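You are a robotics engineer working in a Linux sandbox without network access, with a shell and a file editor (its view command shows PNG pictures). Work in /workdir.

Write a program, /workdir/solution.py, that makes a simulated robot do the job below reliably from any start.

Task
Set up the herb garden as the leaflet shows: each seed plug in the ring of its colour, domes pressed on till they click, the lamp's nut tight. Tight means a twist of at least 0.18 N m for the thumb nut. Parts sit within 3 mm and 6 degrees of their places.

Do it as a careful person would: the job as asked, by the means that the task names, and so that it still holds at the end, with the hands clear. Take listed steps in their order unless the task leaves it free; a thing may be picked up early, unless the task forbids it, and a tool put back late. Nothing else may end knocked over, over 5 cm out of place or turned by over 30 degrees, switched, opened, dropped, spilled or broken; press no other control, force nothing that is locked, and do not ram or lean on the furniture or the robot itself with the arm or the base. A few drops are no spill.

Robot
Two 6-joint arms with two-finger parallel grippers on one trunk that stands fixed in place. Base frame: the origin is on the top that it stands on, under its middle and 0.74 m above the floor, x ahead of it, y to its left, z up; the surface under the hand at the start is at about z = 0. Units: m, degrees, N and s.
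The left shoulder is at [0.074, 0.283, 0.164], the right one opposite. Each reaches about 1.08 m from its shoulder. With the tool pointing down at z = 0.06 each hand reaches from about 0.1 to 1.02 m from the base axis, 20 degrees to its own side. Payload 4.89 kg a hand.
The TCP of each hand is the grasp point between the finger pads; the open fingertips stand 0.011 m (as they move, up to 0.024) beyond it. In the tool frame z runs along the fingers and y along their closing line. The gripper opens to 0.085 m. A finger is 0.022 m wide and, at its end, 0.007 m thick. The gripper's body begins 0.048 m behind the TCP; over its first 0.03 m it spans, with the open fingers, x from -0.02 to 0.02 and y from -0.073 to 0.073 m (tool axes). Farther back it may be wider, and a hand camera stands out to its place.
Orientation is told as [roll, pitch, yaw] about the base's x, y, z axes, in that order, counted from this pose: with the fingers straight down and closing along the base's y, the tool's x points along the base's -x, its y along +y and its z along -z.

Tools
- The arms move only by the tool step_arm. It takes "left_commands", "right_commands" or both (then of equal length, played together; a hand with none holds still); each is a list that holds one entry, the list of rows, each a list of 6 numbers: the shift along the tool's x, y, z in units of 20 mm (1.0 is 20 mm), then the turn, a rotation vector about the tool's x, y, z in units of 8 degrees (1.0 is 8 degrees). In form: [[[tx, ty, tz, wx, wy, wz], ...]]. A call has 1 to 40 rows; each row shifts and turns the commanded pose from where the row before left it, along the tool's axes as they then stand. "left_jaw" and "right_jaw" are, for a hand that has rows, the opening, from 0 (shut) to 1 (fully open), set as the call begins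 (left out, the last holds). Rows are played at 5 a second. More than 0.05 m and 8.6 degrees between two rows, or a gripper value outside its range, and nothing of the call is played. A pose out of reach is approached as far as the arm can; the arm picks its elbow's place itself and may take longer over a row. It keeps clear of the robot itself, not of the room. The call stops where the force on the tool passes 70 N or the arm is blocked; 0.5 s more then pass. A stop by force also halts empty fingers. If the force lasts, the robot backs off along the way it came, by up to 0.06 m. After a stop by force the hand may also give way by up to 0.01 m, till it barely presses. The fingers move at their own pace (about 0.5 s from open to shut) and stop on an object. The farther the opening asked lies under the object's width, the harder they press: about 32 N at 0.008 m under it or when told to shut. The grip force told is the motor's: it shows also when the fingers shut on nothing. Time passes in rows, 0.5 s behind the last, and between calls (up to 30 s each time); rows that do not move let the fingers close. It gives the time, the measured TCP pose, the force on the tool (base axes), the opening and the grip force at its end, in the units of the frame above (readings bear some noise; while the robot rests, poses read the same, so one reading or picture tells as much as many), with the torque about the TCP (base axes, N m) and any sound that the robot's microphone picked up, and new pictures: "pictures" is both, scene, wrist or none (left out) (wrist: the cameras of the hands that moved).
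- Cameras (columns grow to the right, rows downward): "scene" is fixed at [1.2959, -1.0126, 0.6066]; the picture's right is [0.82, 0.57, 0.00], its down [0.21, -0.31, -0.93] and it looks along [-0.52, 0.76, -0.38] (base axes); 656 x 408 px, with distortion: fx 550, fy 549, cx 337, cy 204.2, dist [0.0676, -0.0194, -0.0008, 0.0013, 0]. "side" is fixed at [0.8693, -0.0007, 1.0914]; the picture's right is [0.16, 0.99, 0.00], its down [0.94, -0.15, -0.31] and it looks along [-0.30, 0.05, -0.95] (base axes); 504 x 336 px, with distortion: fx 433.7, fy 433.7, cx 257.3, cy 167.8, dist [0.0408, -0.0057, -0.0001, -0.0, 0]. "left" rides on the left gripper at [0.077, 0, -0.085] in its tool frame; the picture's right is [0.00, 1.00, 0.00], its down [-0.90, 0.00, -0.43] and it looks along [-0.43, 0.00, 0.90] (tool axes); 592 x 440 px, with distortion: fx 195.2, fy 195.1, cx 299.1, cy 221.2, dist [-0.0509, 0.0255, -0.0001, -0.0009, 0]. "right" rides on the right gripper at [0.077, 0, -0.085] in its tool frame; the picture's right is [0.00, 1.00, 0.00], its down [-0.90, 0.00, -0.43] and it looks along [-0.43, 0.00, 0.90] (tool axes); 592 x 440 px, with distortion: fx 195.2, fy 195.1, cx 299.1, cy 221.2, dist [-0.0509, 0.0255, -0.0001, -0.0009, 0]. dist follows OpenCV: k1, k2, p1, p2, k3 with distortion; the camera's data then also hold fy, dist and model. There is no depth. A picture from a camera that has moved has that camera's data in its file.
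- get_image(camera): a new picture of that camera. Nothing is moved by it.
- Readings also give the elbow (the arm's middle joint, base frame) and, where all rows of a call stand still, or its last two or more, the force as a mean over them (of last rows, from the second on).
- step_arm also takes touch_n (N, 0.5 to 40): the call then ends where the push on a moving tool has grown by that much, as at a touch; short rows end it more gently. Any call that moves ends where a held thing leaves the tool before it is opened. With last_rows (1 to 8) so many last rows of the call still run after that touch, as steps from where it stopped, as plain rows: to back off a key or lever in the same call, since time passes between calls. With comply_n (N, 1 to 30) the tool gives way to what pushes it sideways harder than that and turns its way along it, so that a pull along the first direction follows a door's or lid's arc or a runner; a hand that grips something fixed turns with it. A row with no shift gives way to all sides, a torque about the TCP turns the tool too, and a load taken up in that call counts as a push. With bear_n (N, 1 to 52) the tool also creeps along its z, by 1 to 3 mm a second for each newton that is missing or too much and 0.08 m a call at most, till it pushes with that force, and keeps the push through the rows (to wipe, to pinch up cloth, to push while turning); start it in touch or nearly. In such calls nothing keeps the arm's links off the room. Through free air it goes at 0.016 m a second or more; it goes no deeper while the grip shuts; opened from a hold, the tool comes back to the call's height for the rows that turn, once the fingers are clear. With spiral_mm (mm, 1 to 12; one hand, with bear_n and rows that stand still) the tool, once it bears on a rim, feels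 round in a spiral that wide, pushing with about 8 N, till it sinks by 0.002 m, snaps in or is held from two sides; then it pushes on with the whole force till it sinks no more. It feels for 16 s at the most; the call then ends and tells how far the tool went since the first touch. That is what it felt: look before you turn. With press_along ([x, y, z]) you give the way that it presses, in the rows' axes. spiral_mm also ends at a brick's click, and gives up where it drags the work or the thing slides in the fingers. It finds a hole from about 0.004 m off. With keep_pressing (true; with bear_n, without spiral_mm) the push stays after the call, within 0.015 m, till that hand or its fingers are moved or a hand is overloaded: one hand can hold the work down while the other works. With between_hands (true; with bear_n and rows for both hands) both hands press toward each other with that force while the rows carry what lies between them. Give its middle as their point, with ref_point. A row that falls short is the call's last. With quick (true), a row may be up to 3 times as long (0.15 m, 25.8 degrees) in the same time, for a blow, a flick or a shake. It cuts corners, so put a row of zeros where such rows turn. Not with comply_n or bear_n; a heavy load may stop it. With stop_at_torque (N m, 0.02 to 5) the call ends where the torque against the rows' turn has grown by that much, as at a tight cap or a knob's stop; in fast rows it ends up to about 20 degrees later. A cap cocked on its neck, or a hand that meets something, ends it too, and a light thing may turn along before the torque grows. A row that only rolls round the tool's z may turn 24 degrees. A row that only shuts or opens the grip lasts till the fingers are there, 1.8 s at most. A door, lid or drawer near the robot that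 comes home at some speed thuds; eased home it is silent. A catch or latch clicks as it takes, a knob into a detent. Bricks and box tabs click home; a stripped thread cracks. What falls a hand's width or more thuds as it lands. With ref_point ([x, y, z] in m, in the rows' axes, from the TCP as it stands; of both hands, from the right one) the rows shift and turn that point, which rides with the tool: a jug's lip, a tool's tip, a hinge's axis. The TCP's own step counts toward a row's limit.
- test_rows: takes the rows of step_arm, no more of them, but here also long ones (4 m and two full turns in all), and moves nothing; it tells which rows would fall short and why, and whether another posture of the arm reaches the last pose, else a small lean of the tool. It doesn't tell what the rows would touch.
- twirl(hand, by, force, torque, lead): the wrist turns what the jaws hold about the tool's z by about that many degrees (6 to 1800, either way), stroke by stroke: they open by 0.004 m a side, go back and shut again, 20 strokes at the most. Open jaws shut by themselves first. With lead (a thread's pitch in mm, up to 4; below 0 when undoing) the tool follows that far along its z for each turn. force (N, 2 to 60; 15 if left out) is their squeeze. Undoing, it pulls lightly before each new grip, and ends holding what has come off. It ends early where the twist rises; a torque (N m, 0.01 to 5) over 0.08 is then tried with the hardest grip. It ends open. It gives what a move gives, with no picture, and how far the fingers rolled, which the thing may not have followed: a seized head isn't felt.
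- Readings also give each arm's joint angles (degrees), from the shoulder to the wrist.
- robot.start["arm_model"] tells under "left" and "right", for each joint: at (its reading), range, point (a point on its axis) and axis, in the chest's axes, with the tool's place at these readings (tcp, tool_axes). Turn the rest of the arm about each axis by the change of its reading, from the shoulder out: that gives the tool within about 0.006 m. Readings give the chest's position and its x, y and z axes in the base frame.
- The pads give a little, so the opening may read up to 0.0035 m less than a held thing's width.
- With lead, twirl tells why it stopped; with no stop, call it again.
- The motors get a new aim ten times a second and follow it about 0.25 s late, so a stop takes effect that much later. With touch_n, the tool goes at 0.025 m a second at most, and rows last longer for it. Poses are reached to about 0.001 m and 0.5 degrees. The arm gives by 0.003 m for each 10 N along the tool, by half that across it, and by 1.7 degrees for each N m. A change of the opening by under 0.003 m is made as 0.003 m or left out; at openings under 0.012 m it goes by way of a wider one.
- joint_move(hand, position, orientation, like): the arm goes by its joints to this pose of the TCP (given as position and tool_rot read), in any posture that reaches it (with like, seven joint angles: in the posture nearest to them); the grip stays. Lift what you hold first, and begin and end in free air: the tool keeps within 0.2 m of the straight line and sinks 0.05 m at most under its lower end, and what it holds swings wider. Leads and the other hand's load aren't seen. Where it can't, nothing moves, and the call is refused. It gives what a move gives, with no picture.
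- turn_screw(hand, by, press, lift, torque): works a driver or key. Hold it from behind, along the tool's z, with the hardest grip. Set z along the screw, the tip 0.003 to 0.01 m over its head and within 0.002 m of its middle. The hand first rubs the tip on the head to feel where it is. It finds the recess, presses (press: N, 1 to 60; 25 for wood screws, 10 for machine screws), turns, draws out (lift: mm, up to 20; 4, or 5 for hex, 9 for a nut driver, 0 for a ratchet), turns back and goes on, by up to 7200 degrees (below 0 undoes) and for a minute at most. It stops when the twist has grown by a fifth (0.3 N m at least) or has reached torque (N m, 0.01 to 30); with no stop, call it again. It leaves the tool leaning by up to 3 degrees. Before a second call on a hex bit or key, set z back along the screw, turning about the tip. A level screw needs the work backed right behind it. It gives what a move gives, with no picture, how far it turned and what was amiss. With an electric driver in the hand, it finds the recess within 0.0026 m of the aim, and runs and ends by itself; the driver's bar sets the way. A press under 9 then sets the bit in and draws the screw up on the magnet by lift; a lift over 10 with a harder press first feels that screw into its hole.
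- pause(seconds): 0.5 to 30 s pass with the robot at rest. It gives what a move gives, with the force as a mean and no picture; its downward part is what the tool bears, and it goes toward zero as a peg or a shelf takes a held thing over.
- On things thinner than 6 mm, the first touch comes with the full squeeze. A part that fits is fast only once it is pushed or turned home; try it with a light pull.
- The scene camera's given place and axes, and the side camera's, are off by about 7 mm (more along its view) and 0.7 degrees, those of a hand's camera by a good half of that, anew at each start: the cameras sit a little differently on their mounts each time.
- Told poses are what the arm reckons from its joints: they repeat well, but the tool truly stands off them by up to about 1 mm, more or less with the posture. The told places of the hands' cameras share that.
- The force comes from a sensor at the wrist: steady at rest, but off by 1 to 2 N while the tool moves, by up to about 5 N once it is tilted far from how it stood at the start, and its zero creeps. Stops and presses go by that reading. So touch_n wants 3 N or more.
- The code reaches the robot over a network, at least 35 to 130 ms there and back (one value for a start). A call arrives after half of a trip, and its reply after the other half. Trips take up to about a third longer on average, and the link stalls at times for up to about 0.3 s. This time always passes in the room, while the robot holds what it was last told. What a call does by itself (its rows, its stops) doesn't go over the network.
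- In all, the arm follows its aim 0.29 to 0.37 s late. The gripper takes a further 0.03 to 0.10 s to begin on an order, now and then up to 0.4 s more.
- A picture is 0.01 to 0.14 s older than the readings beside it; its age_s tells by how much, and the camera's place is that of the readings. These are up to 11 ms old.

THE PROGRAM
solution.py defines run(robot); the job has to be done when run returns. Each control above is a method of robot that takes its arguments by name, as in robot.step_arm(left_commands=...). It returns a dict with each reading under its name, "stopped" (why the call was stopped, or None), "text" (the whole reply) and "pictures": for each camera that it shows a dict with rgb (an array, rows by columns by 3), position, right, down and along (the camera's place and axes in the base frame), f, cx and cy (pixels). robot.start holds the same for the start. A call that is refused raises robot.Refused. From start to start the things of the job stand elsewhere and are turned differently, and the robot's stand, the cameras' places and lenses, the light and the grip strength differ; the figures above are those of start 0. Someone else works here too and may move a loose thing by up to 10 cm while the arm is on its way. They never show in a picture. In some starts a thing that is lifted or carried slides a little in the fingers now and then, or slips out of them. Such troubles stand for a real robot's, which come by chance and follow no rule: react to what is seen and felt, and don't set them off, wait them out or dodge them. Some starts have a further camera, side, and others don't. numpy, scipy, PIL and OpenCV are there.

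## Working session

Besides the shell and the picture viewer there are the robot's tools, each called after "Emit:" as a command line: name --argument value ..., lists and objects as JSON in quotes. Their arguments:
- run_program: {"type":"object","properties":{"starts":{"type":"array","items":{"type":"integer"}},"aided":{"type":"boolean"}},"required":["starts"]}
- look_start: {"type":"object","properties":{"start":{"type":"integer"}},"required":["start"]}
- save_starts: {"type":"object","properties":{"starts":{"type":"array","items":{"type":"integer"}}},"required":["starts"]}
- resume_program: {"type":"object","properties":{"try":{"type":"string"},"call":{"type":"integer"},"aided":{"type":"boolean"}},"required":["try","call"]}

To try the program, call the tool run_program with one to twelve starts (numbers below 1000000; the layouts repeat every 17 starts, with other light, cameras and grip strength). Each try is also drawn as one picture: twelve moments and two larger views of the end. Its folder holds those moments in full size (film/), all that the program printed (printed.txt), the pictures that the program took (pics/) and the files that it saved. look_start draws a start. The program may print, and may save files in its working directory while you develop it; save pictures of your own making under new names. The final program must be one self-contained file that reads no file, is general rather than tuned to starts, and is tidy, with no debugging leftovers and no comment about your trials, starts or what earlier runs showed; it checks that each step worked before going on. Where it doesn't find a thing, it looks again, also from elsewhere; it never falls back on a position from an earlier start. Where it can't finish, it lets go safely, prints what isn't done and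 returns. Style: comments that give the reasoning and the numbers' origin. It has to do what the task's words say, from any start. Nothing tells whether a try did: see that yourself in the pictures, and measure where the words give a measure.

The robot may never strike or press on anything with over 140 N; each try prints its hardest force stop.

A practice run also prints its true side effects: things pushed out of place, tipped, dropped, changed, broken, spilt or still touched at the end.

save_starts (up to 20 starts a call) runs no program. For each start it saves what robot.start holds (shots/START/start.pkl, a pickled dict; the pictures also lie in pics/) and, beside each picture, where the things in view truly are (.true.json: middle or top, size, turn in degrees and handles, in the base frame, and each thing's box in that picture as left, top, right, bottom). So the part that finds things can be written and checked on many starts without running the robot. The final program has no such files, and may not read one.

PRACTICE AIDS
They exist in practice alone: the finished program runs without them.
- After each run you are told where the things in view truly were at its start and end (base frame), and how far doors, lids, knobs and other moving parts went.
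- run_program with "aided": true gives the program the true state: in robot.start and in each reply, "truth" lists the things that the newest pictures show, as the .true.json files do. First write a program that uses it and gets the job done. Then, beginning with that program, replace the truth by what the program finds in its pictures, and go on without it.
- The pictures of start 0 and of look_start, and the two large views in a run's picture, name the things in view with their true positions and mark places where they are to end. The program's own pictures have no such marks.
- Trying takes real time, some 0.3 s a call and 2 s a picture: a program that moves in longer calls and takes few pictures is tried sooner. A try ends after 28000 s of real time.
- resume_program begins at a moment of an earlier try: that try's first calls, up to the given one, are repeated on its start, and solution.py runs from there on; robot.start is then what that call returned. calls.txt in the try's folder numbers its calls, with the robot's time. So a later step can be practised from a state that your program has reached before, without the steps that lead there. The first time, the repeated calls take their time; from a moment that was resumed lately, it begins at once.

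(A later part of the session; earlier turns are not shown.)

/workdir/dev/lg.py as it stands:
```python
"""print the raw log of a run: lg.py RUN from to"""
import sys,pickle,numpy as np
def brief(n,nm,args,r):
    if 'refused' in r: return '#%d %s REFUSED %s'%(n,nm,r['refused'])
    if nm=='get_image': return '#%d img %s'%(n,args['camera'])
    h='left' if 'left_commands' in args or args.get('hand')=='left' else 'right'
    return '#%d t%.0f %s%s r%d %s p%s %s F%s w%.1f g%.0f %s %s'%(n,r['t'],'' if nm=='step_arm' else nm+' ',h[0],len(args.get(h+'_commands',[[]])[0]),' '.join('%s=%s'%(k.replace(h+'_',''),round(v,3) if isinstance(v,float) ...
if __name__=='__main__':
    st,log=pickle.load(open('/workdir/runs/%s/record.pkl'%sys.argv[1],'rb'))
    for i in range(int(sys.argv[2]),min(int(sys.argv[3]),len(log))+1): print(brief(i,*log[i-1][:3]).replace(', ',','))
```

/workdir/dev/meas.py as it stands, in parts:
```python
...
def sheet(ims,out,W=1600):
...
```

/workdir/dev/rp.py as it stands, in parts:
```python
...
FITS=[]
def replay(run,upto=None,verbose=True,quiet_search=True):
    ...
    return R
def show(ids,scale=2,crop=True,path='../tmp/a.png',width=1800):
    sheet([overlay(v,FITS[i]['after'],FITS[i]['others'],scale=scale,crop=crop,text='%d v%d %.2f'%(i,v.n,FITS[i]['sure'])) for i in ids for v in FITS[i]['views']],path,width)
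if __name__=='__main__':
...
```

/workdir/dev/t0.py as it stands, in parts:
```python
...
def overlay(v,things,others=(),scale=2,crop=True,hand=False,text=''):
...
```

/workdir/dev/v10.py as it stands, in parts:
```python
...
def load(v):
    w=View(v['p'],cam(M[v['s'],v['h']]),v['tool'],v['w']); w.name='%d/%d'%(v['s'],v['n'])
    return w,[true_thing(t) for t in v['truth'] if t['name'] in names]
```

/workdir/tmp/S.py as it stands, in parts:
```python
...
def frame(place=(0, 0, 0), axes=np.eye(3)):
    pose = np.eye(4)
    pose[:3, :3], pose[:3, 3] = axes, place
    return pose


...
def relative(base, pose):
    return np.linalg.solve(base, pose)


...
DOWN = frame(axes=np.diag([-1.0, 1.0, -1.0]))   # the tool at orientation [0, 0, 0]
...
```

```bash
cd /workdir/dev && (timeout 560 python3 rp.py 011_start4 372 > ../tmp/r4.txt 2>&1; awk '/Done: orange dome/{f=1} f' ../tmp/r4.txt | grep -v "^    #" | cut -c1-200 | head -70)
```

```text
Done: orange dome.
  search v309 ['post (534.1 -553.0 16.9) yaw -174.3 tilt 90.0', 'post (532.8 -553.1 16.7) yaw -163.9 tilt 90.0', 'post (526.8 -795.2 16.7) yaw 47.3 tilt 90.0']
  fit[280] take_stock v[307, 309] 0.11 post (528.5 -794.4 20.4) yaw -69.9 tilt 90.1 moved [1.2, 0.8, 3.5] err [-29.9, -913.0, -1.8] true yaw 178 tilt 90
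  search v311 ['post (433.2 -618.3 16.2) yaw 124.9 tilt 90.1', 'post (432.6 -823.3 16.0) yaw 127.1 tilt 90.0', 'post (433.0 -581.7 16.0) yaw -68.4 tilt 90.0', 'post (432.7 -807.2 16.2) yaw -177.2 tilt
  fit[281] take_stock v[307, 311] 0.64 post (432.7 -823.3 16.2) yaw 156.7 tilt 90.0 moved [-0.1, 0.0, 0.2] err [-129.2, -941.8, -5.8] true yaw 178 tilt 90
  fit[282] take_stock v[307, 311] 0.60 post (432.6 -804.5 15.9) yaw -93.5 tilt 90.2 moved [-0.2, 2.7, -0.7] err [-129.2, -923.0, -6.5] true yaw 178 tilt 90
  fit[283] forget_moved v[313] 0.44 post (434.4 -823.3 16.2) yaw 159.6 tilt 90.0 moved [1.3, 0.0, -0.0] err [-127.9, -941.8, -5.8] true yaw 178 tilt 90
  search v317 ['post (441.8 -852.2 15.1) yaw -114.5 tilt 90.0']
  fit[284] take_stock v[315, 317] 0.71 post (441.5 -853.9 14.5) yaw -110.1 tilt 90.1 moved [0.1, -1.7, -0.9] err [-120.1, -972.4, -7.8] true yaw 178 tilt 90
  fit[285] forget_moved v[319] 0.33 post (441.5 -852.7 14.7) yaw -163.9 tilt 90.1 moved [2.9, 1.2, 0.3] err [-117.2, -971.3, -7.5] true yaw 178 tilt 90
  search v319 ['post (459.1 -606.7 14.9) yaw -0.4 tilt 90.1', 'post (459.3 -606.5 14.3) yaw -0.4 tilt 90.1', 'post (457.7 -811.6 14.8) yaw 179.6 tilt 90.0', 'post (461.3 -605.9 15.7) yaw 76.2 tilt 90.
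  fit[286] take_stock v[315, 317, 319] 0.36 post (453.1 -606.7 25.3) yaw 0.1 tilt 90.8 moved [-4.9, 0.0, 8.9] err [-108.7, -952.2, 1.6] true yaw 178 tilt 90
  fit[287] take_stock v[315, 317, 319] 0.43 post (453.2 -605.8 24.1) yaw 0.0 tilt 90.6 moved [-5.1, 0.7, 8.7] err [-108.7, -951.3, 0.9] true yaw 178 tilt 90
  fit[288] take_stock v[315, 317, 319] 0.43 post (453.5 -810.5 21.0) yaw -180.0 tilt 89.4 moved [-5.1, 1.1, 7.4] err [-108.5, -929.0, 0.2] true yaw 178 tilt 90
  fit[289] take_stock v[315, 317, 319] 0.23 post (453.8 -607.4 25.8) yaw 21.2 tilt 90.2 moved [-7.0, -1.5, 9.8] err [-108.4, -952.9, 3.4] true yaw 178 tilt 90
  fit[290] take_stock v[315, 317, 319] 0.34 post (453.3 -810.8 22.3) yaw 180.0 tilt 89.6 moved [-4.9, 0.9, 7.6] err [-108.7, -929.3, 1.1] true yaw 178 tilt 90
  fit[291] take_stock v[315, 317, 319] 0.23 post (453.2 -815.6 26.3) yaw -36.2 tilt 90.3 moved [-6.5, 4.2, 8.7] err [-108.5, -934.1, 3.7] true yaw 178 tilt 90
  fit[292] take_stock v[315, 317, 319] 0.23 post (453.2 -812.6 26.1) yaw -13.3 tilt 90.1 moved [-6.1, -0.3, 8.3] err [-108.5, -931.1, 3.9] true yaw 178 tilt 90
  search v321 ['post (251.3 -550.4 11.4) yaw 89.9 tilt 90.0', 'post (461.0 -613.4 12.2) yaw -0.2 tilt 89.9', 'post (459.5 -757.6 13.6) yaw 179.6 tilt 90.0', 'post (251.9 -553.8 15.3) yaw -86.4 tilt 90
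  fit[293] take_stock v[317, 319, 321] 0.17 post (251.6 -545.9 4.4) yaw 90.7 tilt 90.5 moved [0.3, 6.1, -7.9] err [-196.9, -776.5, -18.6] true yaw 178 tilt 90
  fit[294] take_stock v[317, 319, 321] 0.42 post (454.7 -611.1 24.0) yaw -0.1 tilt 90.2 moved [-6.2, 2.4, 11.1] err [-107.5, -956.6, 1.6] true yaw 178 tilt 90
  fit[295] take_stock v[317, 319, 321] 0.36 post (453.2 -759.6 24.7) yaw 179.9 tilt 90.2 moved [-6.9, -2.0, 10.6] err [-108.6, -878.1, 2.3] true yaw 178 tilt 90
  fit[296] take_stock v[317, 319, 321] 0.18 post (255.9 -552.9 12.5) yaw -149.1 tilt 90.4 moved [3.9, 4.9, -3.6] err [-192.7, -781.3, -10.3] true yaw 178 tilt 90
  fit[297] take_stock v[317, 319, 321] 0.26 post (453.9 -609.1 28.0) yaw 13.5 tilt 90.2 moved [-6.2, 0.2, 9.3] err [-108.1, -954.6, 5.7] true yaw 178 tilt 90
  search v323 ['post (431.3 -811.5 18.6) yaw -166.1 tilt 90.1', 'post (428.7 -816.9 6.0) yaw 179.9 tilt 89.9', 'post (429.0 -601.7 5.7) yaw -0.1 tilt 89.9', 'post (428.4 -600.7 15.8) yaw -150.6 tilt 9
  fit[298] take_stock v[319, 321, 323] 0.19 post (429.7 -815.8 15.0) yaw 145.9 tilt 89.7 moved [-0.7, -4.3, -2.9] err [-132.2, -934.3, -6.4] true yaw 178 tilt 90
  fit[299] take_stock v[319, 321, 323] 0.23 post (427.1 -815.9 -1.9) yaw 179.6 tilt 89.2 moved [-0.9, 1.0, -6.3] err [-134.0, -934.4, -22.3] true yaw 178 tilt 90
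  fit[300] take_stock v[319, 321, 323] 0.19 post (427.7 -600.4 -1.9) yaw 0.1 tilt 89.3 moved [-1.0, 1.4, -6.6] err [-134.2, -945.9, -22.6] true yaw 178 tilt 90
  fit[301] take_stock v[319, 321, 323] 0.22 post (428.5 -600.8 15.6) yaw 99.3 tilt 90.5 moved [-0.2, -0.1, -1.2] err [-130.0, -946.3, -7.4] true yaw 178 tilt 90
  search v325 ['post (432.1 -616.6 19.5) yaw 151.5 tilt 90.1', 'post (426.3 -615.5 6.4) yaw 0.6 tilt 90.2', 'post (427.7 -587.6 17.0) yaw 134.0 tilt 90.1', 'post (424.9 -600.8 8.7) yaw 1.2 tilt 90.0']
  fit[302] take_stock v[321, 323, 325] 0.25 post (431.0 -616.5 21.5) yaw -142.8 tilt 89.5 moved [0.2, 0.1, 3.1] err [-131.0, -962.0, 0.4] true yaw 178 tilt 90
  fit[303] take_stock v[321, 323, 325] 0.20 post (427.9 -616.5 -0.8) yaw -0.3 tilt 90.4 moved [-0.2, -1.0, -7.5] err [-134.7, -962.0, -23.5] true yaw 178 tilt 90
  fit[304] take_stock v[321, 323, 325] 0.24 post (427.9 -589.3 16.8) yaw 113.5 tilt 90.5 moved [0.4, -1.7, -0.9] err [-130.4, -934.7, -6.1] true yaw 178 tilt 90
  fit[305] take_stock v[321, 323, 325] 0.24 post (427.6 -602.1 -1.6) yaw -0.1 tilt 89.6 moved [0.1, -1.3, -9.5] err [-134.5, -947.6, -22.8] true yaw 178 tilt 90
  fit[306] take_stock v[321, 323, 325] 0.30 post (431.4 -821.4 24.5) yaw -131.7 tilt 90.6 moved [0.1, 0.3, 4.2] err [-130.7, -939.9, 1.4] true yaw 178 tilt 90
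The post has to be tried again: the post was not where it had been seen.
  search v329 ['post (433.0 -617.9 16.3) yaw 106.1 tilt 90.1', 'post (432.9 -587.4 16.3) yaw -7.9 tilt 90.0', 'post (432.2 -823.0 16.0) yaw 125.6 tilt 89.9', 'post (432.3 -807.1 16.2) yaw 99.2 tilt 89
  fit[307] take_stock v[327, 329] 0.20 post (432.4 -618.0 11.4) yaw 94.8 tilt 90.4 moved [-0.8, -0.1, -5.6] err [-130.3, -963.5, -11.5] true yaw 178 tilt 90
  fit[308] take_stock v[327, 329] 0.24 post (432.3 -592.5 11.2) yaw 42.0 tilt 90.1 moved [-0.8, -5.1, -5.2] err [-130.1, -938.0, -10.9] true yaw 178 tilt 90
  fit[309] take_stock v[327, 329] 0.24 post (431.3 -823.6 10.5) yaw 91.1 tilt 89.4 moved [-0.7, -0.6, -4.6] err [-130.0, -942.1, -10.4] true yaw 178 tilt 90
  fit[310] take_stock v[327, 329] 0.24 post (431.3 -808.5 8.7) yaw 100.5 tilt 89.9 moved [-1.1, -1.3, -7.4] err [-130.4, -927.0, -13.1] true yaw 178 tilt 90
  fit[311] take_stock v[327, 329] 0.29 post (433.4 -604.9 16.1) yaw -0.9 tilt 89.6 moved [1.8, -3.3, 4.9] err [-130.4, -950.4, -5.2] true yaw 178 tilt 90
  search v335 ['post (431.6 -867.6 15.9) yaw 62.0 tilt 90.0', 'post (431.9 -796.8 15.9) yaw -166.4 tilt 90.0']
  fit[312] take_stock v[329, 331, 335] 0.31 post (431.8 -860.4 14.7) yaw 96.8 tilt 89.8 moved [0.3, 7.2, -1.0] err [-129.8, -978.9, -6.9] true yaw 178 tilt 90
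  fit[313] take_stock v[329, 331, 335] 0.24 post (432.3 -797.5 15.8) yaw -133.1 tilt 90.2 moved [0.3, -0.7, -0.4] err [-129.7, -916.0, -6.5] true yaw 178 tilt 90
  search v339 ['post (573.4 359.8 11.6) yaw -1.7 tilt 90.1', 'post (580.6 363.7 15.9) yaw -82.0 tilt 90.0']
  search v345 ['lamp (430.5 237.3 4.0) yaw 87.5 tilt 0.2']
  search v345 ['post (564.9 133.6 13.2) yaw 177.7 tilt 89.9', 'post (562.2 130.5 16.4) yaw -81.4 tilt 90.4', 'post (561.1 129.1 16.5) yaw -75.1 tilt 90.2', 'post (563.7 87.1 12.9) yaw 177.9 tilt 90.0'
  search v347 ['post (569.1 333.7 12.3) yaw -2.4 tilt 90.2', 'post (568.9 346.2 12.3) yaw -2.1 tilt 90.0']
  search v352 ['lamp (428.2 237.1 3.5) yaw 88.1 tilt 0.3', 'lamp (427.3 218.0 4.3) yaw 88.2 tilt 0.2']
  search v352 ['post (562.5 122.7 14.0) yaw 178.8 tilt 89.4']
  search v354 ['lamp (428.4 237.0 3.2) yaw 88.1 tilt 0.3']
  fit[315] take_stock v[352, 354] 1.00 lamp (428.3 237.3 3.1) yaw 88.1 tilt 0.3 moved [0.0, 0.3, -0.2] err [-2.5, 0.3, -2.0] true yaw 88 tilt 0
  search v354 ['post (558.2 122.9 14.4) yaw 178.3 tilt 89.3', 'post (558.2 122.8 14.4) yaw 178.3 tilt 89.2', 'post (565.7 333.9 12.6) yaw -1.9 tilt 89.9', 'post (565.6 348.0 14.6) yaw -1.8 tilt 90.2']
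  fit[316] take_stock v[352, 354] 0.95 post (556.4 119.4 21.4) yaw 178.1 tilt 89.9 moved [-1.5, -3.5, 5.7] err [-1.9, 0.8, -0.5] true yaw 178 tilt 90
  fit[317] take_stock v[352, 354] 0.95 post (556.4 119.4 21.3) yaw 178.1 tilt 89.9 moved [-1.5, -3.4, 5.6] err [-1.9, 0.8, -0.5] true yaw 178 tilt 90
  fit[318] take_stock v[349, 352, 354] 0.58 post (563.4 325.1 21.0) yaw -1.7 tilt 90.3 moved [-2.0, -8.8, 7.5] err [-2.1, -20.4, -1.6] true yaw 178 tilt 90
  fit[322] measure v[356] 0.98 post (558.9 119.9 22.7) yaw 178.2 tilt 90.6 moved [2.3, 0.5, -0.1] err [0.4, 1.4, -0.6] true yaw 178 tilt 90
  fit[325] measure v[356, 358] 0.98 post (558.8 120.1 22.9) yaw 178.3 tilt 90.2 moved [-0.1, 0.2, 1.0] err [0.3, 1.5, 0.4] true yaw 178 tilt 90
The post has to be tried again: the post is not in the fingers.
  search v369 ['post (570.0 117.2 13.5) yaw -175.1 tilt 90.1', 'post (551.7 325.9 18.7) yaw 4.9 tilt 89.6']
  fit[330] take_stock v[367, 369] 0.99 post (568.5 121.6 21.1) yaw -175.2 tilt 90.3 moved [-1.3, 4.4, 7.2] err [0.0, -0.3, -1.4] true yaw -176 tilt 90
  fit[331] take_stock v[367, 369] 0.78 post (551.3 326.0 21.0) yaw 4.8 tilt 89.6 moved [-0.6, 0.1, 2.2] err [1.8, -22.1, -0.2] true yaw -176 tilt 90
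  fit[335] measure v[371] 0.98 post (568.3 122.8 22.9) yaw -175.2 tilt 91.1 moved [-0.2, 1.1, 0.2] err [-0.2, 0.9, -1.2] true yaw -176 tilt 90
end of record
```

```bash
cd /workdir/dev && python3 lg.py 011_start4 373 412 | cut -c1-170; grep -n "search\|take_stock" ../tmp/r4.txt | head -40 | cut -c1-220
```

```text
#373 img left
#374 t794 l r3  p[555.6,273.6,62.4] [-0.5,36.9,94.4] F[0.5,0.5,1.0] w35.2 g0  
#375 t795 l r3  p[555.6,273.6,62.4] [-0.1,36.5,94.6] F[1.0,0.7,1.2] w35.2 g0  
#376 t796 l r3  p[554.5,273.0,63.2] [-0.5,36.9,94.9] F[0.8,0.5,0.6] w35.2 g0  
#377 t800 l r12 touch_n=4 p[554.8,273.0,35.0] [-0.5,36.9,94.8] F[0.8,0.0,1.1] w35.2 g0  
#378 t802 l r4 jaw=0.0 p[554.7,273.0,35.1] [-0.5,36.9,94.8] F[0.6,-0.2,1.5] w22.0 g36  
#379 t811 l r40  p[550.6,-133.1,310.7] [-9.5,-52.3,-56.1] F[1.6,0.4,0.7] w22.0 g36  
#380 t813 l r9  p[549.4,-150.6,250.2] [0.4,-53.7,-67.8] F[1.9,0.0,0.7] w22.0 g36  
#381 img left
#382 t816 l r5  p[547.1,-152.8,231.8] [0.4,-53.7,-66.9] F[1.4,-0.6,0.8] w22.0 g36  
#383 img left
#384 t818 l r3  p[546.2,-152.1,231.4] [0.4,-53.7,-67.0] F[1.2,-0.7,1.1] w22.0 g35  
#385 t819 l r3  p[546.3,-150.5,231.4] [0.4,-53.7,-67.0] F[1.6,-0.2,0.8] w22.0 g36  
#386 t820 l r3  p[546.1,-152.1,231.8] [0.4,-53.7,-66.5] F[1.6,0.2,-0.1] w22.0 g35  
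#387 t822 l r24 touch_n=4 p[546.4,-151.9,226.6] [0.4,-53.7,-66.4] F[1.9,0.1,2.2] w22.0 g36 stopped in row 4 (left hand): the force on the tool changed  
#388 t823 l r3 bear_n=6 p[546.3,-151.6,226.5] [0.4,-53.8,-66.5] F[1.7,0.5,6.0] w22.0 g36  
#389 t824 l r2  p[546.2,-151.7,228.9] [0.4,-53.6,-66.5] F[1.6,-0.1,0.3] w22.0 g36  
#390 img left
#391 t826 l r3  p[546.2,-151.9,232.0] [1.2,-53.5,-67.6] F[1.7,-0.2,0.1] w22.0 g36  
#392 t828 l r3  p[546.3,-150.5,231.6] [0.4,-53.6,-66.9] F[1.5,-0.7,0.2] w22.0 g36  
#393 t829 l r3  p[545.7,-151.4,231.5] [1.2,-53.4,-67.6] F[1.6,-0.4,0.6] w22.0 g36  
#394 t831 l r24 touch_n=4 p[545.8,-151.1,226.7] [1.2,-53.5,-67.6] F[2.2,-0.3,1.9] w22.0 g36 stopped in row 5 (left hand): the force on the tool changed  
#395 t832 l r3 bear_n=6 p[545.7,-150.9,226.7] [1.2,-53.6,-67.6] F[2.0,0.1,6.1] w22.0 g35  
#396 t833 l r2  p[545.9,-150.9,229.3] [1.1,-53.4,-67.5] F[1.7,-0.4,0.7] w22.0 g36  
#397 img left
#398 t835 l r3  p[545.9,-152.4,231.3] [0.4,-53.6,-66.9] F[1.3,-0.2,0.3] w22.0 g36  
#399 t836 l r3  p[545.0,-151.9,232.2] [1.1,-53.4,-67.1] F[1.7,-0.4,0.0] w22.0 g36  
#400 t838 l r3  p[545.8,-151.0,230.7] [0.4,-53.5,-66.9] F[1.4,-0.3,0.6] w22.0 g36  
#401 t839 l r24 touch_n=4 p[545.7,-151.1,228.9] [0.4,-53.7,-66.9] F[1.7,-0.2,1.8] w22.0 g36 stopped in row 4 (left hand): the force on the tool changed  
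#402 t841 l r3 bear_n=6 p[545.6,-150.8,228.8] [0.4,-53.7,-66.9] F[1.3,0.2,4.9] w22.0 g36  
#403 t842 l r2  p[545.7,-150.9,229.4] [0.3,-53.5,-66.9] F[1.6,-0.4,0.0] w22.0 g35  
#404 img left
#405 t844 l r3  p[546.6,-151.9,231.5] [1.2,-53.3,-67.5] F[1.4,-0.5,0.2] w22.0 g36  
#406 t845 l r3  p[547.3,-150.9,231.8] [0.3,-53.5,-66.9] F[1.2,-0.2,0.2] w22.0 g36  
#407 t846 l r3  p[547.1,-151.0,231.7] [1.1,-53.3,-67.0] F[1.1,0.0,0.5] w22.0 g35  
#408 t848 l r24 touch_n=4 p[547.2,-151.2,228.9] [1.1,-53.5,-67.0] F[1.5,-0.5,1.4] w22.0 g36 stopped in row 4 (left hand): the force on the tool changed  
#409 t849 l r3 bear_n=6 p[547.1,-150.9,228.8] [1.1,-53.6,-67.0] F[1.0,-0.2,5.2] w22.0 g36  
#410 t850 l r2  p[547.1,-150.9,229.6] [1.1,-53.4,-67.0] F[1.5,-0.6,0.6] w22.0 g36  
#411 img left
#412 t852 l r3  p[546.6,-153.0,232.0] [1.1,-53.5,-67.5] F[1.6,0.0,0.5] w22.0 g36  
2:  search v2 ['leaflet (339.8 5.5 1.1) yaw 99.0 tilt 0.6']
5:  search v5 ['tank (528.8 -100.3 -2.7) yaw -157.6 tilt 0.4', 'tank (528.8 -100.3 -2.8) yaw -157.6 tilt 0.4', 'tank (528.8 -100.2 -2.8) yaw 22.4 tilt 0.4', 'tank (528.8 -100.2 -2.8) yaw 22.4 tilt 0.4']
27:  search v27 ['deck (453.3 -406.3 6.0) yaw 82.6 tilt 0.1', 'deck (453.3 -406.3 6.0) yaw 82.6 tilt 0.1']
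28:  fit[9] take_stock v[25, 27] 0.85 deck (453.4 -406.2 5.6) yaw 82.6 tilt 0.1 moved [0.0, 0.1, -0.4] err [0.4, -0.2, 0.1] true yaw 83 tilt 0
29:  fit[10] take_stock v[25, 27] 0.85 deck (453.4 -406.2 5.6) yaw 82.6 tilt 0.1 moved [0.0, 0.1, -0.4] err [0.4, -0.2, 0.1] true yaw 83 tilt 0
30:  search v27 ['basket (561.2 -330.1 4.6) yaw 2.4 tilt 0.1', 'basket (537.6 -507.3 3.9) yaw 5.0 tilt 0.0', 'basket (537.6 -507.5 3.7) yaw 6.4 tilt 0.1', 'basket (549.4 -419.1 4.8) yaw -3.4 tilt 0.3']
31:  fit[11] take_stock v[25, 27] 0.76 basket (561.0 -329.7 4.7) yaw 2.6 tilt 0.5 moved [-0.2, 0.2, 0.1] err [-0.0, 0.1, -0.8] true yaw 83 tilt 0
32:  fit[12] take_stock v[25, 27] 0.96 basket (537.6 -507.3 4.5) yaw 5.1 tilt 0.1 moved [0.1, 0.1, 0.6] err [-0.3, -0.3, -1.0] true yaw 83 tilt 0
33:  fit[13] take_stock v[25, 27] 0.93 basket (537.6 -507.3 4.5) yaw 6.4 tilt 0.1 moved [-0.0, 0.2, 0.9] err [-0.4, -0.3, -1.0] true yaw 83 tilt 0
34:  fit[14] take_stock v[25, 27] 0.80 basket (549.4 -419.1 3.4) yaw -3.4 tilt 0.3 moved [-0.0, 0.0, -1.4] err [-0.5, -1.2, -2.1] true yaw 83 tilt 0
35:  fit[15] take_stock v[25, 27] 0.44 basket (555.1 -426.9 62.5) yaw 2.0 tilt 179.5 moved [-0.6, -0.9, -1.1] err [5.3, -9.0, -2.0] true yaw 83 tilt 0
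36:  fit[16] take_stock v[25, 27] 0.58 basket (526.9 -486.8 21.5) yaw 25.3 tilt 76.8 moved [-2.7, 1.1, 2.4] err [1.2, -5.8, -6.8] true yaw 83 tilt 0
37:  search v27 ['orange plug (747.8 -707.5 17.6) yaw 2.4 tilt 83.0', 'orange plug (750.1 -396.3 17.7) yaw 0.6 tilt 83.0', 'orange plug (755.9 -485.7 17.4) yaw -172.7 tilt 83.1']
38:  fit[17] take_stock v[25, 27] 0.02 orange plug (749.5 -395.3 17.8) yaw 1.2 tilt 82.9 moved [-0.2, 1.0, 0.2] err [119.2, -626.0, -17.9] true yaw 88 tilt 0
39:  fit[18] take_stock v[25, 27] 0.10 orange plug (755.9 -485.7 17.5) yaw -172.4 tilt 83.0 moved [-0.1, 0.0, 0.1] err [120.3, -647.3, -18.3] true yaw 88 tilt 0
40:  search v27 ['nut (635.3 128.8 19.2) yaw -60.7 tilt 90.0', 'nut (622.0 132.4 19.5) yaw 29.5 tilt 90.0', 'nut (622.2 115.7 19.3) yaw 151.4 tilt 90.0', 'nut (628.6 128.1 4.7) yaw -0.2 tilt 0.0']
41:  search v27 ['dome (625.0 -428.9 5.1) yaw -0.6 tilt 0.0', 'dome (624.9 -428.8 5.1) yaw -0.5 tilt 0.0', 'dome (613.3 -518.1 5.2) yaw 3.7 tilt 0.1', 'dome (636.6 -340.2 5.0) yaw 0.3 tilt 0.1']
42:  fit[19] take_stock v[25, 27] 0.94 dome (625.0 -428.9 5.1) yaw -0.6 tilt 0.1 moved [0.1, -0.0, 0.0] err [0.0, -0.9, -0.1] true yaw 83 tilt 0
43:  fit[20] take_stock v[25, 27] 0.95 dome (625.0 -428.9 5.1) yaw -0.5 tilt 0.1 moved [0.1, -0.0, -0.0] err [0.0, -0.9, -0.1] true yaw 83 tilt 0
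44:  fit[21] take_stock v[25, 27] 0.95 dome (613.2 -517.9 5.6) yaw 3.8 tilt 0.2 moved [-0.1, 0.2, 0.4] err [-0.8, -0.8, 0.4] true yaw 83 tilt 0
45:  fit[22] take_stock v[25, 27] 0.89 dome (636.9 -340.1 4.6) yaw 0.3 tilt 0.1 moved [0.2, 0.1, -0.5] err [0.8, -1.1, -0.6] true yaw 83 tilt 0
46:  fit[23] take_stock v[25, 27] 0.89 dome (636.8 -340.1 4.6) yaw -0.0 tilt 0.1 moved [0.2, 0.1, -0.5] err [0.8, -1.1, -0.6] true yaw 83 tilt 0
47:  fit[24] take_stock v[25, 27] 0.89 dome (612.4 -516.3 37.5) yaw -0.4 tilt 179.9 moved [1.4, -1.3, -3.0] err [-1.6, 0.7, -3.3] true yaw 83 tilt 0
48:  fit[25] take_stock v[25, 27] 0.91 dome (624.2 -428.0 37.0) yaw 2.2 tilt 179.9 moved [1.8, -0.7, -3.2] err [-0.8, -0.0, -3.8] true yaw 83 tilt 0
49:  fit[26] take_stock v[25, 27] 0.91 dome (624.2 -428.0 37.0) yaw 2.2 tilt 179.9 moved [1.8, -0.7, -3.2] err [-0.8, -0.0, -3.8] true yaw 83 tilt 0
50:  fit[27] take_stock v[25, 27] 0.84 dome (636.2 -339.7 36.4) yaw 2.7 tilt 179.9 moved [2.2, 0.3, -3.7] err [0.2, -0.7, -4.4] true yaw 83 tilt 0
51:  fit[28] take_stock v[25, 27] 0.65 dome (597.2 -504.2 27.1) yaw 49.5 tilt 90.2 moved [0.9, -0.8, -2.2] err [-3.2, 1.2, 4.0] true yaw 83 tilt 0
52:  fit[29] take_stock v[25, 27] 0.41 dome (622.2 -348.0 28.1) yaw 124.0 tilt 90.0 moved [-2.3, 1.3, 0.0] err [1.0, 1.0, 5.1] true yaw 83 tilt 0
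53:  fit[30] take_stock v[25, 27] 0.44 dome (647.6 -330.5 27.3) yaw -55.2 tilt 90.0 moved [-1.7, 1.1, -0.9] err [-3.0, -1.7, 4.3] true yaw 83 tilt 0
54:  fit[31] take_stock v[25, 27] 0.43 dome (621.1 -347.6 28.5) yaw 122.6 tilt 89.9 moved [-2.9, 1.2, 0.3] err [0.1, 1.0, 5.5] true yaw 83 tilt 0
55:  fit[32] take_stock v[25, 27] 0.63 dome (601.3 -524.0 27.8) yaw 144.4 tilt 89.9 moved [0.0, 0.8, -1.4] err [-2.4, 7.4, 4.8] true yaw 83 tilt 0
56:  fit[33] take_stock v[25, 27] 0.48 dome (639.7 -431.0 25.8) yaw -98.7 tilt 89.9 moved [3.4, -0.6, -2.9] err [-2.9, -0.3, 2.9] true yaw 83 tilt 0
57:  fit[34] take_stock v[25, 27] 0.55 dome (624.4 -332.0 27.0) yaw 56.3 tilt 89.7 moved [-0.3, 0.1, -1.0] err [3.3, -2.8, 4.0] true yaw 83 tilt 0
58:  fit[35] take_stock v[25, 27] 0.48 dome (647.7 -332.4 27.9) yaw -59.9 tilt 90.0 moved [-1.1, 0.9, -0.6] err [-3.7, -2.3, 4.9] true yaw 83 tilt 0
59:  fit[36] take_stock v[25, 27] 0.54 dome (652.2 -348.3 26.6) yaw -118.1 tilt 90.2 moved [1.0, -0.0, -1.7] err [0.5, -0.9, 3.5] true yaw 83 tilt 0
60:  fit[37] take_stock v[25, 27] 0.50 dome (651.7 -348.5 26.5) yaw -119.6 tilt 90.3 moved [0.9, -0.1, -1.8] err [0.2, -0.7, 3.4] true yaw 83 tilt 0
62:  search v29 ['orange plug (799.6 -483.6 17.5) yaw -0.1 tilt 83.0']
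65:  search v32 ['lamp (430.2 235.5 3.8) yaw 88.2 tilt 0.3']
66:  search v32 ['post (558.0 118.1 19.8) yaw 178.2 tilt 89.9', 'post (564.5 323.0 20.6) yaw -1.8 tilt 90.3']
67:  search v32 ['green plug (634.1 265.2 2.2) yaw 1.6 tilt 0.2', 'green plug (634.2 265.2 2.2) yaw 1.4 tilt 0.2', 'green plug (640.7 270.4 75.5) yaw 0.7 tilt 179.7', 'green plug (640.7 270.5 75.4) yaw 3.8 tilt 179.7']
```

```bash
cd /workdir/dev && (timeout 560 python3 rp.py 011_start4 412 > ../tmp/r4.txt 2>&1; awk '/fit\[335\]/{f=1} f' ../tmp/r4.txt | grep -v "^    #" | cut -c1-200 | head -50)
```

```text
  fit[335] measure v[371] 0.98 post (568.3 122.8 22.9) yaw -175.2 tilt 91.1 moved [-0.2, 1.1, 0.2] err [-0.2, 0.9, -1.2] true yaw -176 tilt 90
  fit[338] measure v[371, 373] 0.99 post (568.2 122.8 22.4) yaw -175.1 tilt 90.8 moved [-0.2, 0.0, 0.1] err [-0.4, 0.9, -1.0] true yaw -176 tilt 90
  fit[339] measure_load v[381] 0.72 post (555.4 -163.6 99.7) yaw 22.4 tilt 0.1 moved [0.1, 0.3, 0.1] err [0.2, 1.3, 1.2] true yaw 23 tilt 3
  fit[340] measure_load v[381] 0.55 post (553.2 -159.5 97.1) yaw 22.4 tilt 0.2 moved [-1.9, 4.9, -2.5] err [-1.8, 5.9, -1.4] true yaw 23 tilt 3
  fit[341] follow_garden v[381] 0.55 tank (527.3 -103.3 0.0) yaw -156.8 tilt 0.0 moved [-1.9, -0.0, -0.0] err [-0.2, 0.3, -0.5] true yaw -158 tilt 0
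  fit[342] seat v[381] 0.65 tank (526.9 -104.4 -0.0) yaw -157.1 tilt 0.0 moved [-0.5, -1.1, 0.0] err [-0.7, -0.9, -0.5] true yaw -158 tilt 0
  fit[343] measure_load v[383] 0.78 post (553.1 -166.0 81.3) yaw 23.2 tilt 0.2 moved [0.0, 0.1, 0.0] err [0.2, 1.3, 0.8] true yaw 23 tilt 3
  fit[344] measure_load v[383] 0.85 post (558.0 -176.2 83.6) yaw 23.3 tilt 5.1 moved [0.6, -1.2, 1.9] err [0.7, 0.0, 2.7] true yaw 23 tilt 3
  fit[345] follow_garden v[383] 0.54 tank (527.7 -102.8 0.0) yaw -156.8 tilt 0.0 moved [0.4, 0.5, 0.0] err [0.2, 0.7, -0.5] true yaw -158 tilt 0
  fit[346] seat v[381, 383] 0.50 tank (526.6 -103.3 -0.0) yaw -157.1 tilt 0.0 moved [-1.2, -0.5, 0.0] err [-1.0, 0.2, -0.5] true yaw -158 tilt 0
  fit[347] measure_load v[390] 0.80 post (552.1 -164.7 78.4) yaw 23.6 tilt 0.2 moved [0.0, 0.0, -0.0] err [-0.6, 1.6, 0.9] true yaw 24 tilt 3
  fit[348] measure_load v[390] 0.82 post (558.8 -178.3 81.9) yaw 23.6 tilt 6.2 moved [1.3, -2.6, 2.9] err [0.6, -1.1, 3.8] true yaw 24 tilt 3
  fit[349] follow_garden v[390] 0.55 tank (527.5 -102.4 0.0) yaw -156.8 tilt 0.0 moved [-0.3, 0.5, 0.0] err [-0.1, 1.2, -0.5] true yaw -158 tilt 0
  fit[350] seat v[381, 390] 0.54 tank (526.5 -102.7 0.0) yaw -157.2 tilt 0.0 moved [-1.0, -0.4, -0.0] err [-1.1, 0.8, -0.5] true yaw -158 tilt 0
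  fit[351] measure_load v[397] 0.80 post (552.4 -163.2 78.7) yaw 23.2 tilt 0.2 moved [-0.0, -0.0, -0.0] err [0.2, 1.5, 1.2] true yaw 23 tilt 3
  fit[352] measure_load v[397] 0.83 post (553.1 -164.4 77.4) yaw 23.2 tilt 0.5 moved [0.1, -0.2, -1.3] err [0.3, 1.3, -0.1] true yaw 23 tilt 3
  fit[353] follow_garden v[397] 0.54 tank (527.8 -102.5 0.0) yaw -156.7 tilt 0.0 moved [0.3, -0.2, 0.0] err [0.3, 1.1, -0.5] true yaw -158 tilt 0
  fit[354] seat v[381, 397] 0.43 tank (526.7 -103.0 0.0) yaw -157.0 tilt 0.0 moved [-1.1, -0.5, -0.0] err [-0.8, 0.6, -0.5] true yaw -158 tilt 0
  fit[355] measure_load v[404] 0.81 post (551.1 -163.9 78.8) yaw 23.1 tilt 0.3 moved [-0.0, 0.0, -0.0] err [-0.3, 1.3, 3.3] true yaw 23 tilt 3
  fit[356] measure_load v[404] 0.83 post (551.9 -165.5 78.1) yaw 23.1 tilt 0.8 moved [0.1, -0.2, -0.7] err [-0.2, 1.1, 2.6] true yaw 23 tilt 3
  fit[357] follow_garden v[404] 0.55 tank (527.5 -102.6 0.0) yaw -156.8 tilt 0.0 moved [-0.3, -0.0, 0.0] err [-0.0, 1.0, -0.5] true yaw -158 tilt 0
  fit[358] seat v[381, 404] 0.55 tank (526.4 -103.0 0.0) yaw -157.1 tilt 0.0 moved [-1.2, -0.5, -0.0] err [-1.2, 0.5, -0.5] true yaw -158 tilt 0
  fit[359] measure_load v[411] 0.77 post (553.8 -163.4 78.9) yaw 23.6 tilt 0.2 moved [0.0, -0.0, -0.0] err [-0.5, 1.5, 3.4] true yaw 24 tilt 3
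  fit[360] measure_load v[411] 0.84 post (557.9 -171.4 80.5) yaw 23.6 tilt 3.4 moved [1.0, -2.2, 1.4] err [0.5, -0.6, 4.8] true yaw 24 tilt 3
  fit[361] follow_garden v[411] 0.53 tank (527.5 -102.6 0.0) yaw -156.7 tilt 0.0 moved [-0.0, -0.0, 0.0] err [-0.1, 1.0, -0.5] true yaw -158 tilt 0
  fit[362] seat v[381, 411] 0.33 tank (526.9 -103.5 -0.0) yaw -156.9 tilt 0.0 moved [-0.6, -0.9, 0.0] err [-0.7, 0.0, -0.5] true yaw -158 tilt 0
end of record
```

```bash
cd /workdir/dev && cat > w1.py <<'E'
from rp import *
R=replay('011_start4',412,verbose=False)
pickle.dump([{k:v for k,v in f.items()} for f in FITS[335:]],open('../tmp/post4.pkl','wb')) if False else None
ims=[]
for i in (338,339,343,344):
    f=FITS[i]; v=f['views'][-1]; ims.append(overlay(v,f['after'],f['others'],scale=1.5,crop=False,text='%d v%d %.2f'%(i,v.n,f['sure'])))
sheet(ims,'../tmp/a.png',1800)
for i in (339,343): print([t for t in FITS[i]['truth'] if 'post' in t['name']])
E
timeout 560 python3 w1.py | tail -3
```

```text
end of record
[{'name': 'lamp post', 'centre': [0.555, -0.165, 0.212], 'size': [0.022, 0.014, 0.227], 'yaw': 23.0, 'tilt': 3, 'foot_top_z': [0.098, 0.326]}]
[{'name': 'lamp post', 'centre': [0.553, -0.167, 0.194], 'size': [0.022, 0.014, 0.227], 'yaw': 23.0, 'tilt': 3, 'foot_top_z': [0.08, 0.307]}]
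```

View /workdir/tmp/a.png

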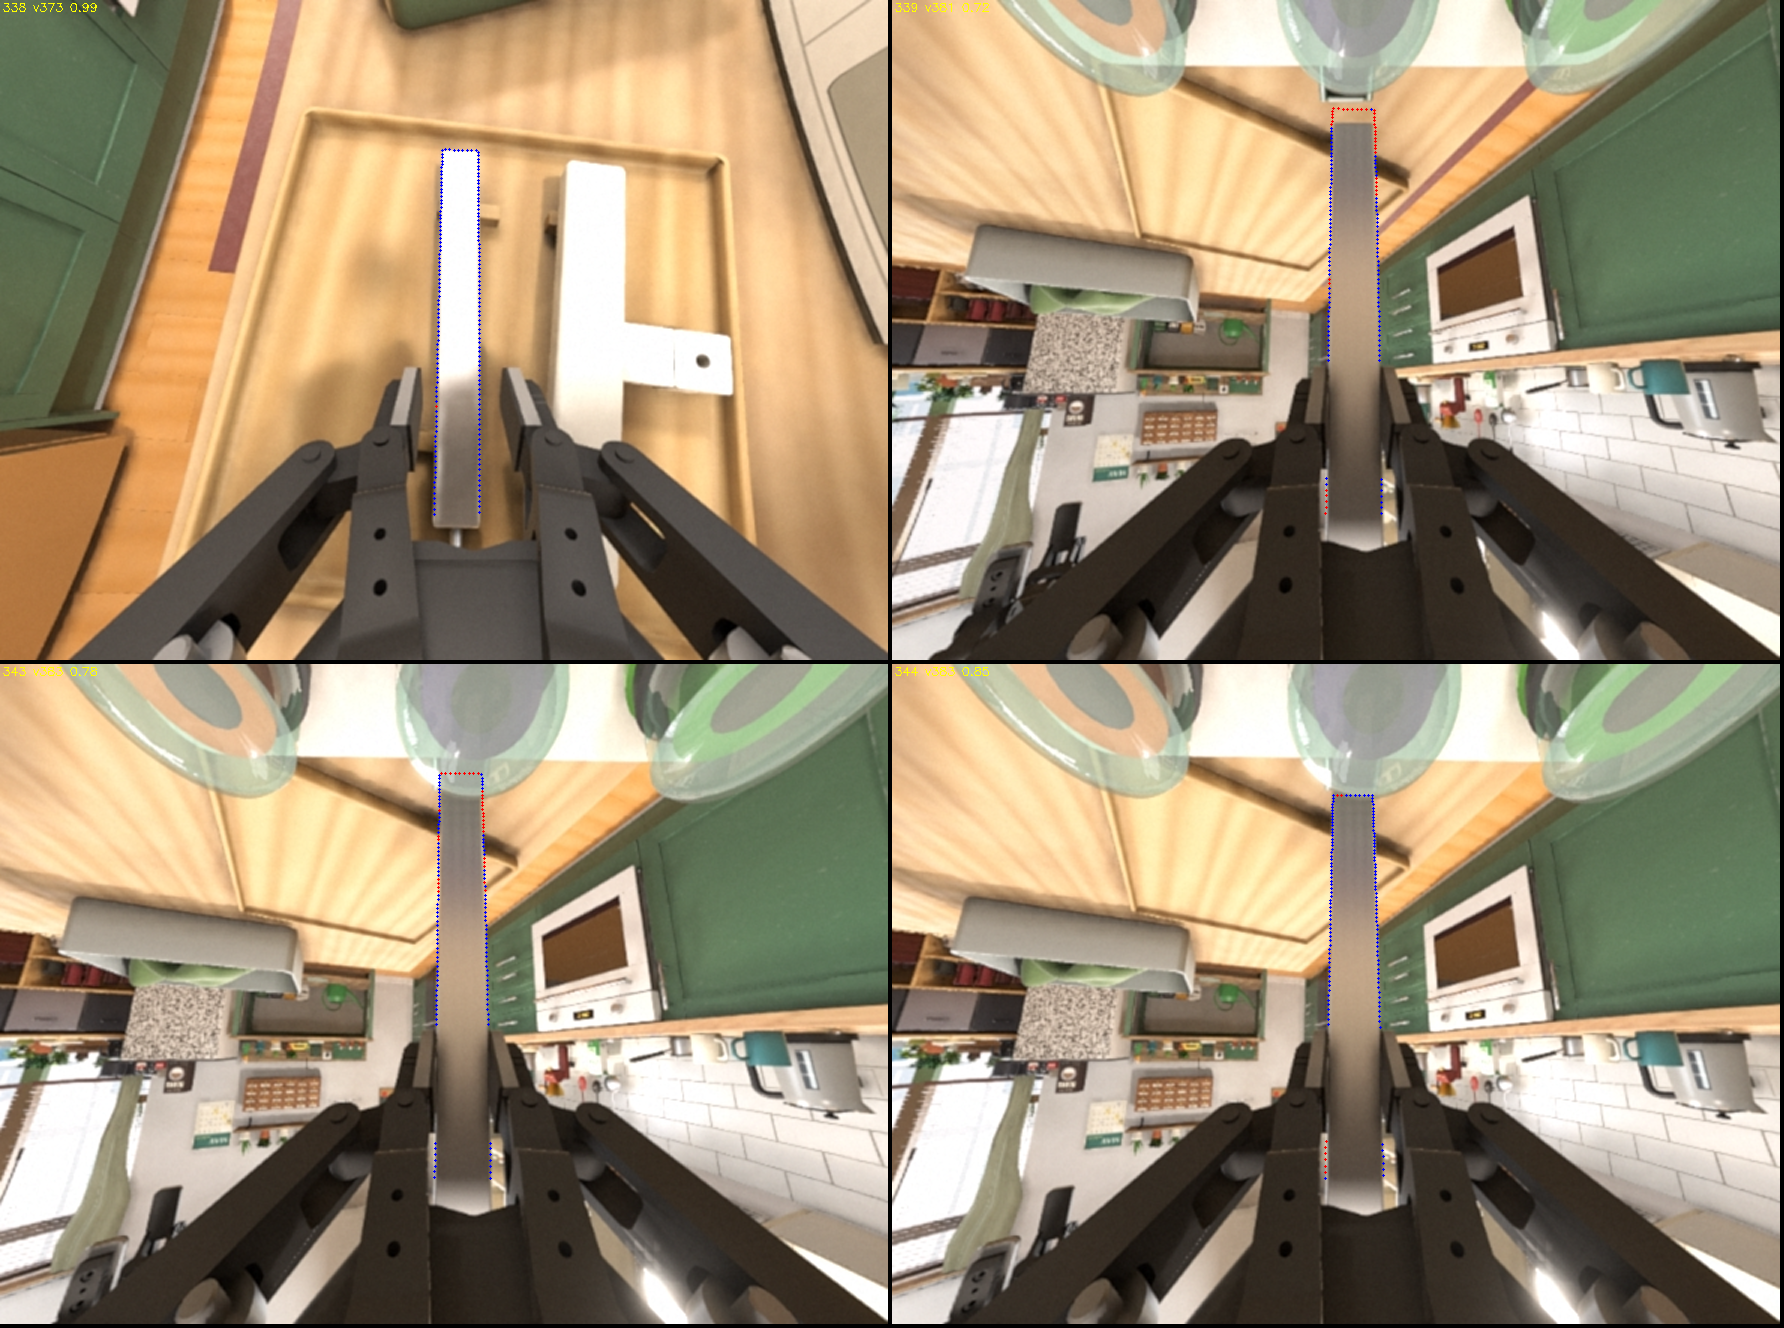

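```bash
cd /workdir/dev && cat > sl.py <<'E'
"""in-hand motion by truth: sl.py RUN..."""
from t0 import *
def tool(r,h): return frame(r[h+'_position'],Rotation.from_euler('xyz',r[h+'_tool_rot'],degrees=True).as_matrix())@DOWN
for run in sys.argv[1:]:
    st,log=pickle.load(open(f'/workdir/runs/{run}/record.pkl','rb')); last=st; truth=[]; held=None; print(run)
    for i,(nm,a,r,_) in enumerate(log):
        if 'refused' in r: continue
        if nm!='get_image':
            h='left' if 'left_commands' in a or a.get('hand')=='left' else 'right'
            on=r[h+'_finger_force']>8 and r[h+'_width']>.005
            if on and not held and truth:
                T=tool(r,h); c=min([t for t in truth if 'tray' not in t['name']],key=lambda t:np.linalg.norm(np.array(t['centre'])-T[:3,3])+(0 if 'post' not in t['name'] else -.02))
                held=(h,c['name'],relative(T,frame(c['centre']))[:3,3]); line_='#%d %s g%.0f:'%(i+1,c['name'],r[h+'_finger_force'])
            elif held and held[0]==h and not on:
                print('  ',line_[:230],'LOST' if r[h+'_width']<.005 or 'left the tool' in (r['stopped'] or '') else ''); held=None
            last=r
        else:
            truth=r.get('truth',[])
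            if held:
                T=tool(last,held[0]); C=[t for t in truth if t['name']==held[1]]
                if C:
                    c=min(C,key=lambda t:np.linalg.norm(np.array(t['centre'])-T[:3,3])); d=relative(T,frame(c['centre']))[:3,3]-held[2]
                    line_+=' [%d %d %d t%s]'%(*np.round(d*1000),c.get('tilt'))
E
python3 sl.py 011_start1 011_start2 011_start4 011_start6; cd ..; grep -i "slid\|slip\|trouble" -r runs/011_start4/*.txt | head -5 | cut -c1-200; ls runs/011_start4
```

```text
011_start1
   #46 planting deck g34: [0 -2 0 t0] [-1 -1 0 t0] 
   #66 net basket g33: [0 0 1 t0] [0 0 1 t0] 
   #86 net basket g34: [-1 -1 1 t0] [-1 -1 0 t1] 
   #106 net basket g34: [-1 0 1 t0] [0 -1 0 t0] 
   #127 basil seed plug g19: 
   #140 basil seed plug g20: 
   #153 basil seed plug g19: 
   #166 basil seed plug g20: 
   #179 basil seed plug g19: 
   #192 basil seed plug g20: 
011_start2
   #50 planting deck g31: [0 -1 1 t0] [-1 -1 0 t0] 
   #70 net basket g31: [0 1 1 t0] [0 1 0 t0] 
   #106 net basket g31: [0 0 1 t0] [0 0 0 t0] 
   #126 net basket g31: [0 0 1 t0] [0 0 0 t1] 
   #147 basil seed plug g18: [0 0 0 t1] [1 0 0 t0] 
   #167 chive seed plug g18: [0 1 0 t1] [-1 0 0 t0] 
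   #187 catnip seed plug g17: [0 0 0 t0] [0 0 0 t0] 
   #208 clear dome g31: [0 0 0 t0] [0 0 0 t2] [0 0 -1 t2] [0 0 -1 t2] [0 -1 0 t2] [0 0 0 t2] [-1 0 0 t2] [0 -1 0 t2] [-1 0 0 t2] [0 0 0 t1] [0 -1 0 t2] 
   #294 clear dome g31: [1 0 0 t0] [1 1 0 t1] [1 0 -1 t1] [1 1 0 t1] [1 1 0 t1] [1 1 0 t1] [0 0 0 t1] [0 1 0 t1] [0 1 0 t1] [1 0 0 t1] [0 1 0 t1] 
   #380 clear dome g31: [1 -1 0 t1] [0 0 1 t2] [0 0 0 t2] [0 0 0 t2] [1 -1 0 t2] [1 -1 0 t2] [0 0 0 t2] [1 -1 0 t2] [0 0 0 t2] [0 0 0 t2] [0 0 0 t2] 
   #466 clear dome g31: [0 -1 0 t0] [0 -1 0 t2] [-1 -1 0 t2] [0 -1 0 t2] [1 -1 0 t1] [0 -2 0 t1] [0 -1 -1 t1] [0 -1 0 t1] [0 -1 -1 t1] [-1 -1 0 t1] [1 -1 0 t1] 
   #552 clear dome g31: [1 -1 0 t0] [0 0 -1 t2] [0 -1 0 t2] [0 -1 0 t1] [0 -1 0 t1] [0 -1 0 t1] [0 -1 0 t1] [1 -1 -1 t1] [0 -1 0 t1] [0 -1 0 t1] [0 -1 1 t1] 
   #638 clear dome g30: [0 0 0 t0] [0 0 0 t2] [0 1 0 t2] [-1 0 0 t2] [0 1 0 t2] [0 0 0 t1] [0 1 0 t2] [0 1 0 t2] [0 1 0 t1] [0 0 0 t1] [0 1 0 t1] 
011_start4
   #46 planting deck g36: [-1 0 0 t0] [-1 0 0 t1] 
   #66 net basket g36: [1 1 1 t1] [1 1 1 t0] 
   #86 net basket g35: [0 0 0 t0] [-1 0 0 t0] 
   #106 net basket g36: [0 0 0 t0] [0 1 1 t0] 
   #127 basil seed plug g21: [1 0 -1 t0] [1 0 -1 t0] 
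   #147 chive seed plug g21: [0 0 0 t1] [0 0 0 t1] 
   #167 catnip seed plug g20: [0 0 0 t0] [0 0 -1 t1] 
   #188 clear dome g36: [0 1 0 t1] [0 1 0 t0] [0 1 0 t1] 
   #218 clear dome g36: [0 0 0 t1] [-1 -1 0 t0] [0 -1 -1 t1] [0 -1 0 t1] 
   #256 clear dome g35: [1 -1 1 t0] [0 -1 0 t1] [0 -1 -1 t4] [0 -1 0 t4] [0 -1 0 t3] [0 -1 0 t3] [1 -1 -1 t2] 
   #363 lamp post g36: LOST
   #378 lamp post g36: [-1 0 2 t3] [-1 0 1 t3] [-2 1 2 t3] [-1 0 2 t3] [1 1 3 t3] [1 1 3 t3] [1 0 3 t3] [1 2 3 t3] [0 0 3 t3] [1 0 3 t3] [1 0 3 t3] 
   #466 lamp post g36: [-1 0 3 t4] [-1 0 3 t5] [-1 1 3 t1] [-1 0 4 t1] [-1 1 3 t1] [-1 0 4 t1] [-1 1 3 t1] [-1 0 4 t1] [-1 1 4 t0] [-1 0 4 t1] [-1 0 3 t1] 
   #554 lamp post g36: [0 0 0 t1] [0 1 -1 t1] [0 0 -1 t1] [0 1 0 t0] [0 1 0 t1] [0 0 0 t1] [-1 0 0 t1] [-1 1 1 t1] [0 0 1 t1] [0 1 -1 t0] [0 1 0 t1] 
   #642 lamp post g36: [0 0 -1 t1] [0 0 0 t0] [-1 -1 0 t1] [0 0 0 t1] [0 -1 0 t1] [0 -1 0 t1] [0 0 0 t1] [-1 -1 0 t1] [-1 -1 0 t1] [0 0 0 t1] [0 -1 0 t1] 
011_start6
   #46 planting deck g40: [-1 0 0 t0] [-1 1 0 t0] 
   #66 net basket g40: [-1 -1 1 t0] [0 0 0 t1] 
   #86 net basket g40: [0 0 0 t0] [0 0 0 t0] 
   #106 net basket g40: [1 0 1 t0] [0 0 0 t0] 
   #127 basil seed plug g19: [-1 0 0 t0] [-1 0 0 t0] 
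   #147 chive seed plug g19: [-1 1 0 t1] [0 0 0 t0] 
   #167 catnip seed plug g20: [0 0 0 t0] [0 1 0 t0] 
   #188 clear dome g40: [-1 0 -1 t0] [0 1 0 t0] [0 0 0 t2] [0 1 0 t2] [0 0 0 t2] [0 1 0 t2] [-1 0 0 t2] [-1 1 0 t2] [0 1 0 t2] [0 0 0 t3] [0 1 0 t2] 
   #274 clear dome g40: [0 0 0 t1] [0 0 0 t0] [0 0 0 t2] [0 0 0 t2] [0 0 0 t2] [0 0 0 t2] [0 0 0 t2] [-1 0 -1 t2] [0 0 0 t2] [-1 0 -1 t2] [-1 0 0 t2] 
   #360 clear dome g39: [0 1 0 t0] [1 0 0 t0] [0 0 0 t1] [0 0 0 t1] [1 0 0 t1] [0 1 0 t1] [1 0 -1 t1] [0 1 0 t1] [0 0 0 t1] [0 0 0 t1] [0 0 -1 t1] 
   #446 clear dome g40: [0 1 0 t0] [0 0 0 t0] [-1 0 0 t1] [0 1 0 t1] [0 1 0 t1] [0 0 0 t1] [-1 1 0 t1] [0 1 0 t1] [0 1 0 t1] [0 1 0 t1] [0 0 0 t1] 
   #532 clear dome g39: [0 0 0 t0] [0 0 0 t0] [0 0 0 t1] [0 0 0 t1] [0 0 0 t1] [-1 0 0 t1] [0 0 0 t1] [0 0 0 t1] [0 0 1 t1] [0 0 0 t1] [0 0 0 t1] 
   #618 clear dome g40: [0 1 1 t0] [0 1 1 t1] [0 1 0 t1] [0 0 0 t1] [0 1 0 t1] [1 0 0 t1] [0 1 0 t1] [0 1 0 t1] [0 0 0 t1] [0 1 0 t1] [0 1 -1 t1] 
calls.txt
film
film.png
pics
printed.txt
record.pkl
solution.py
```

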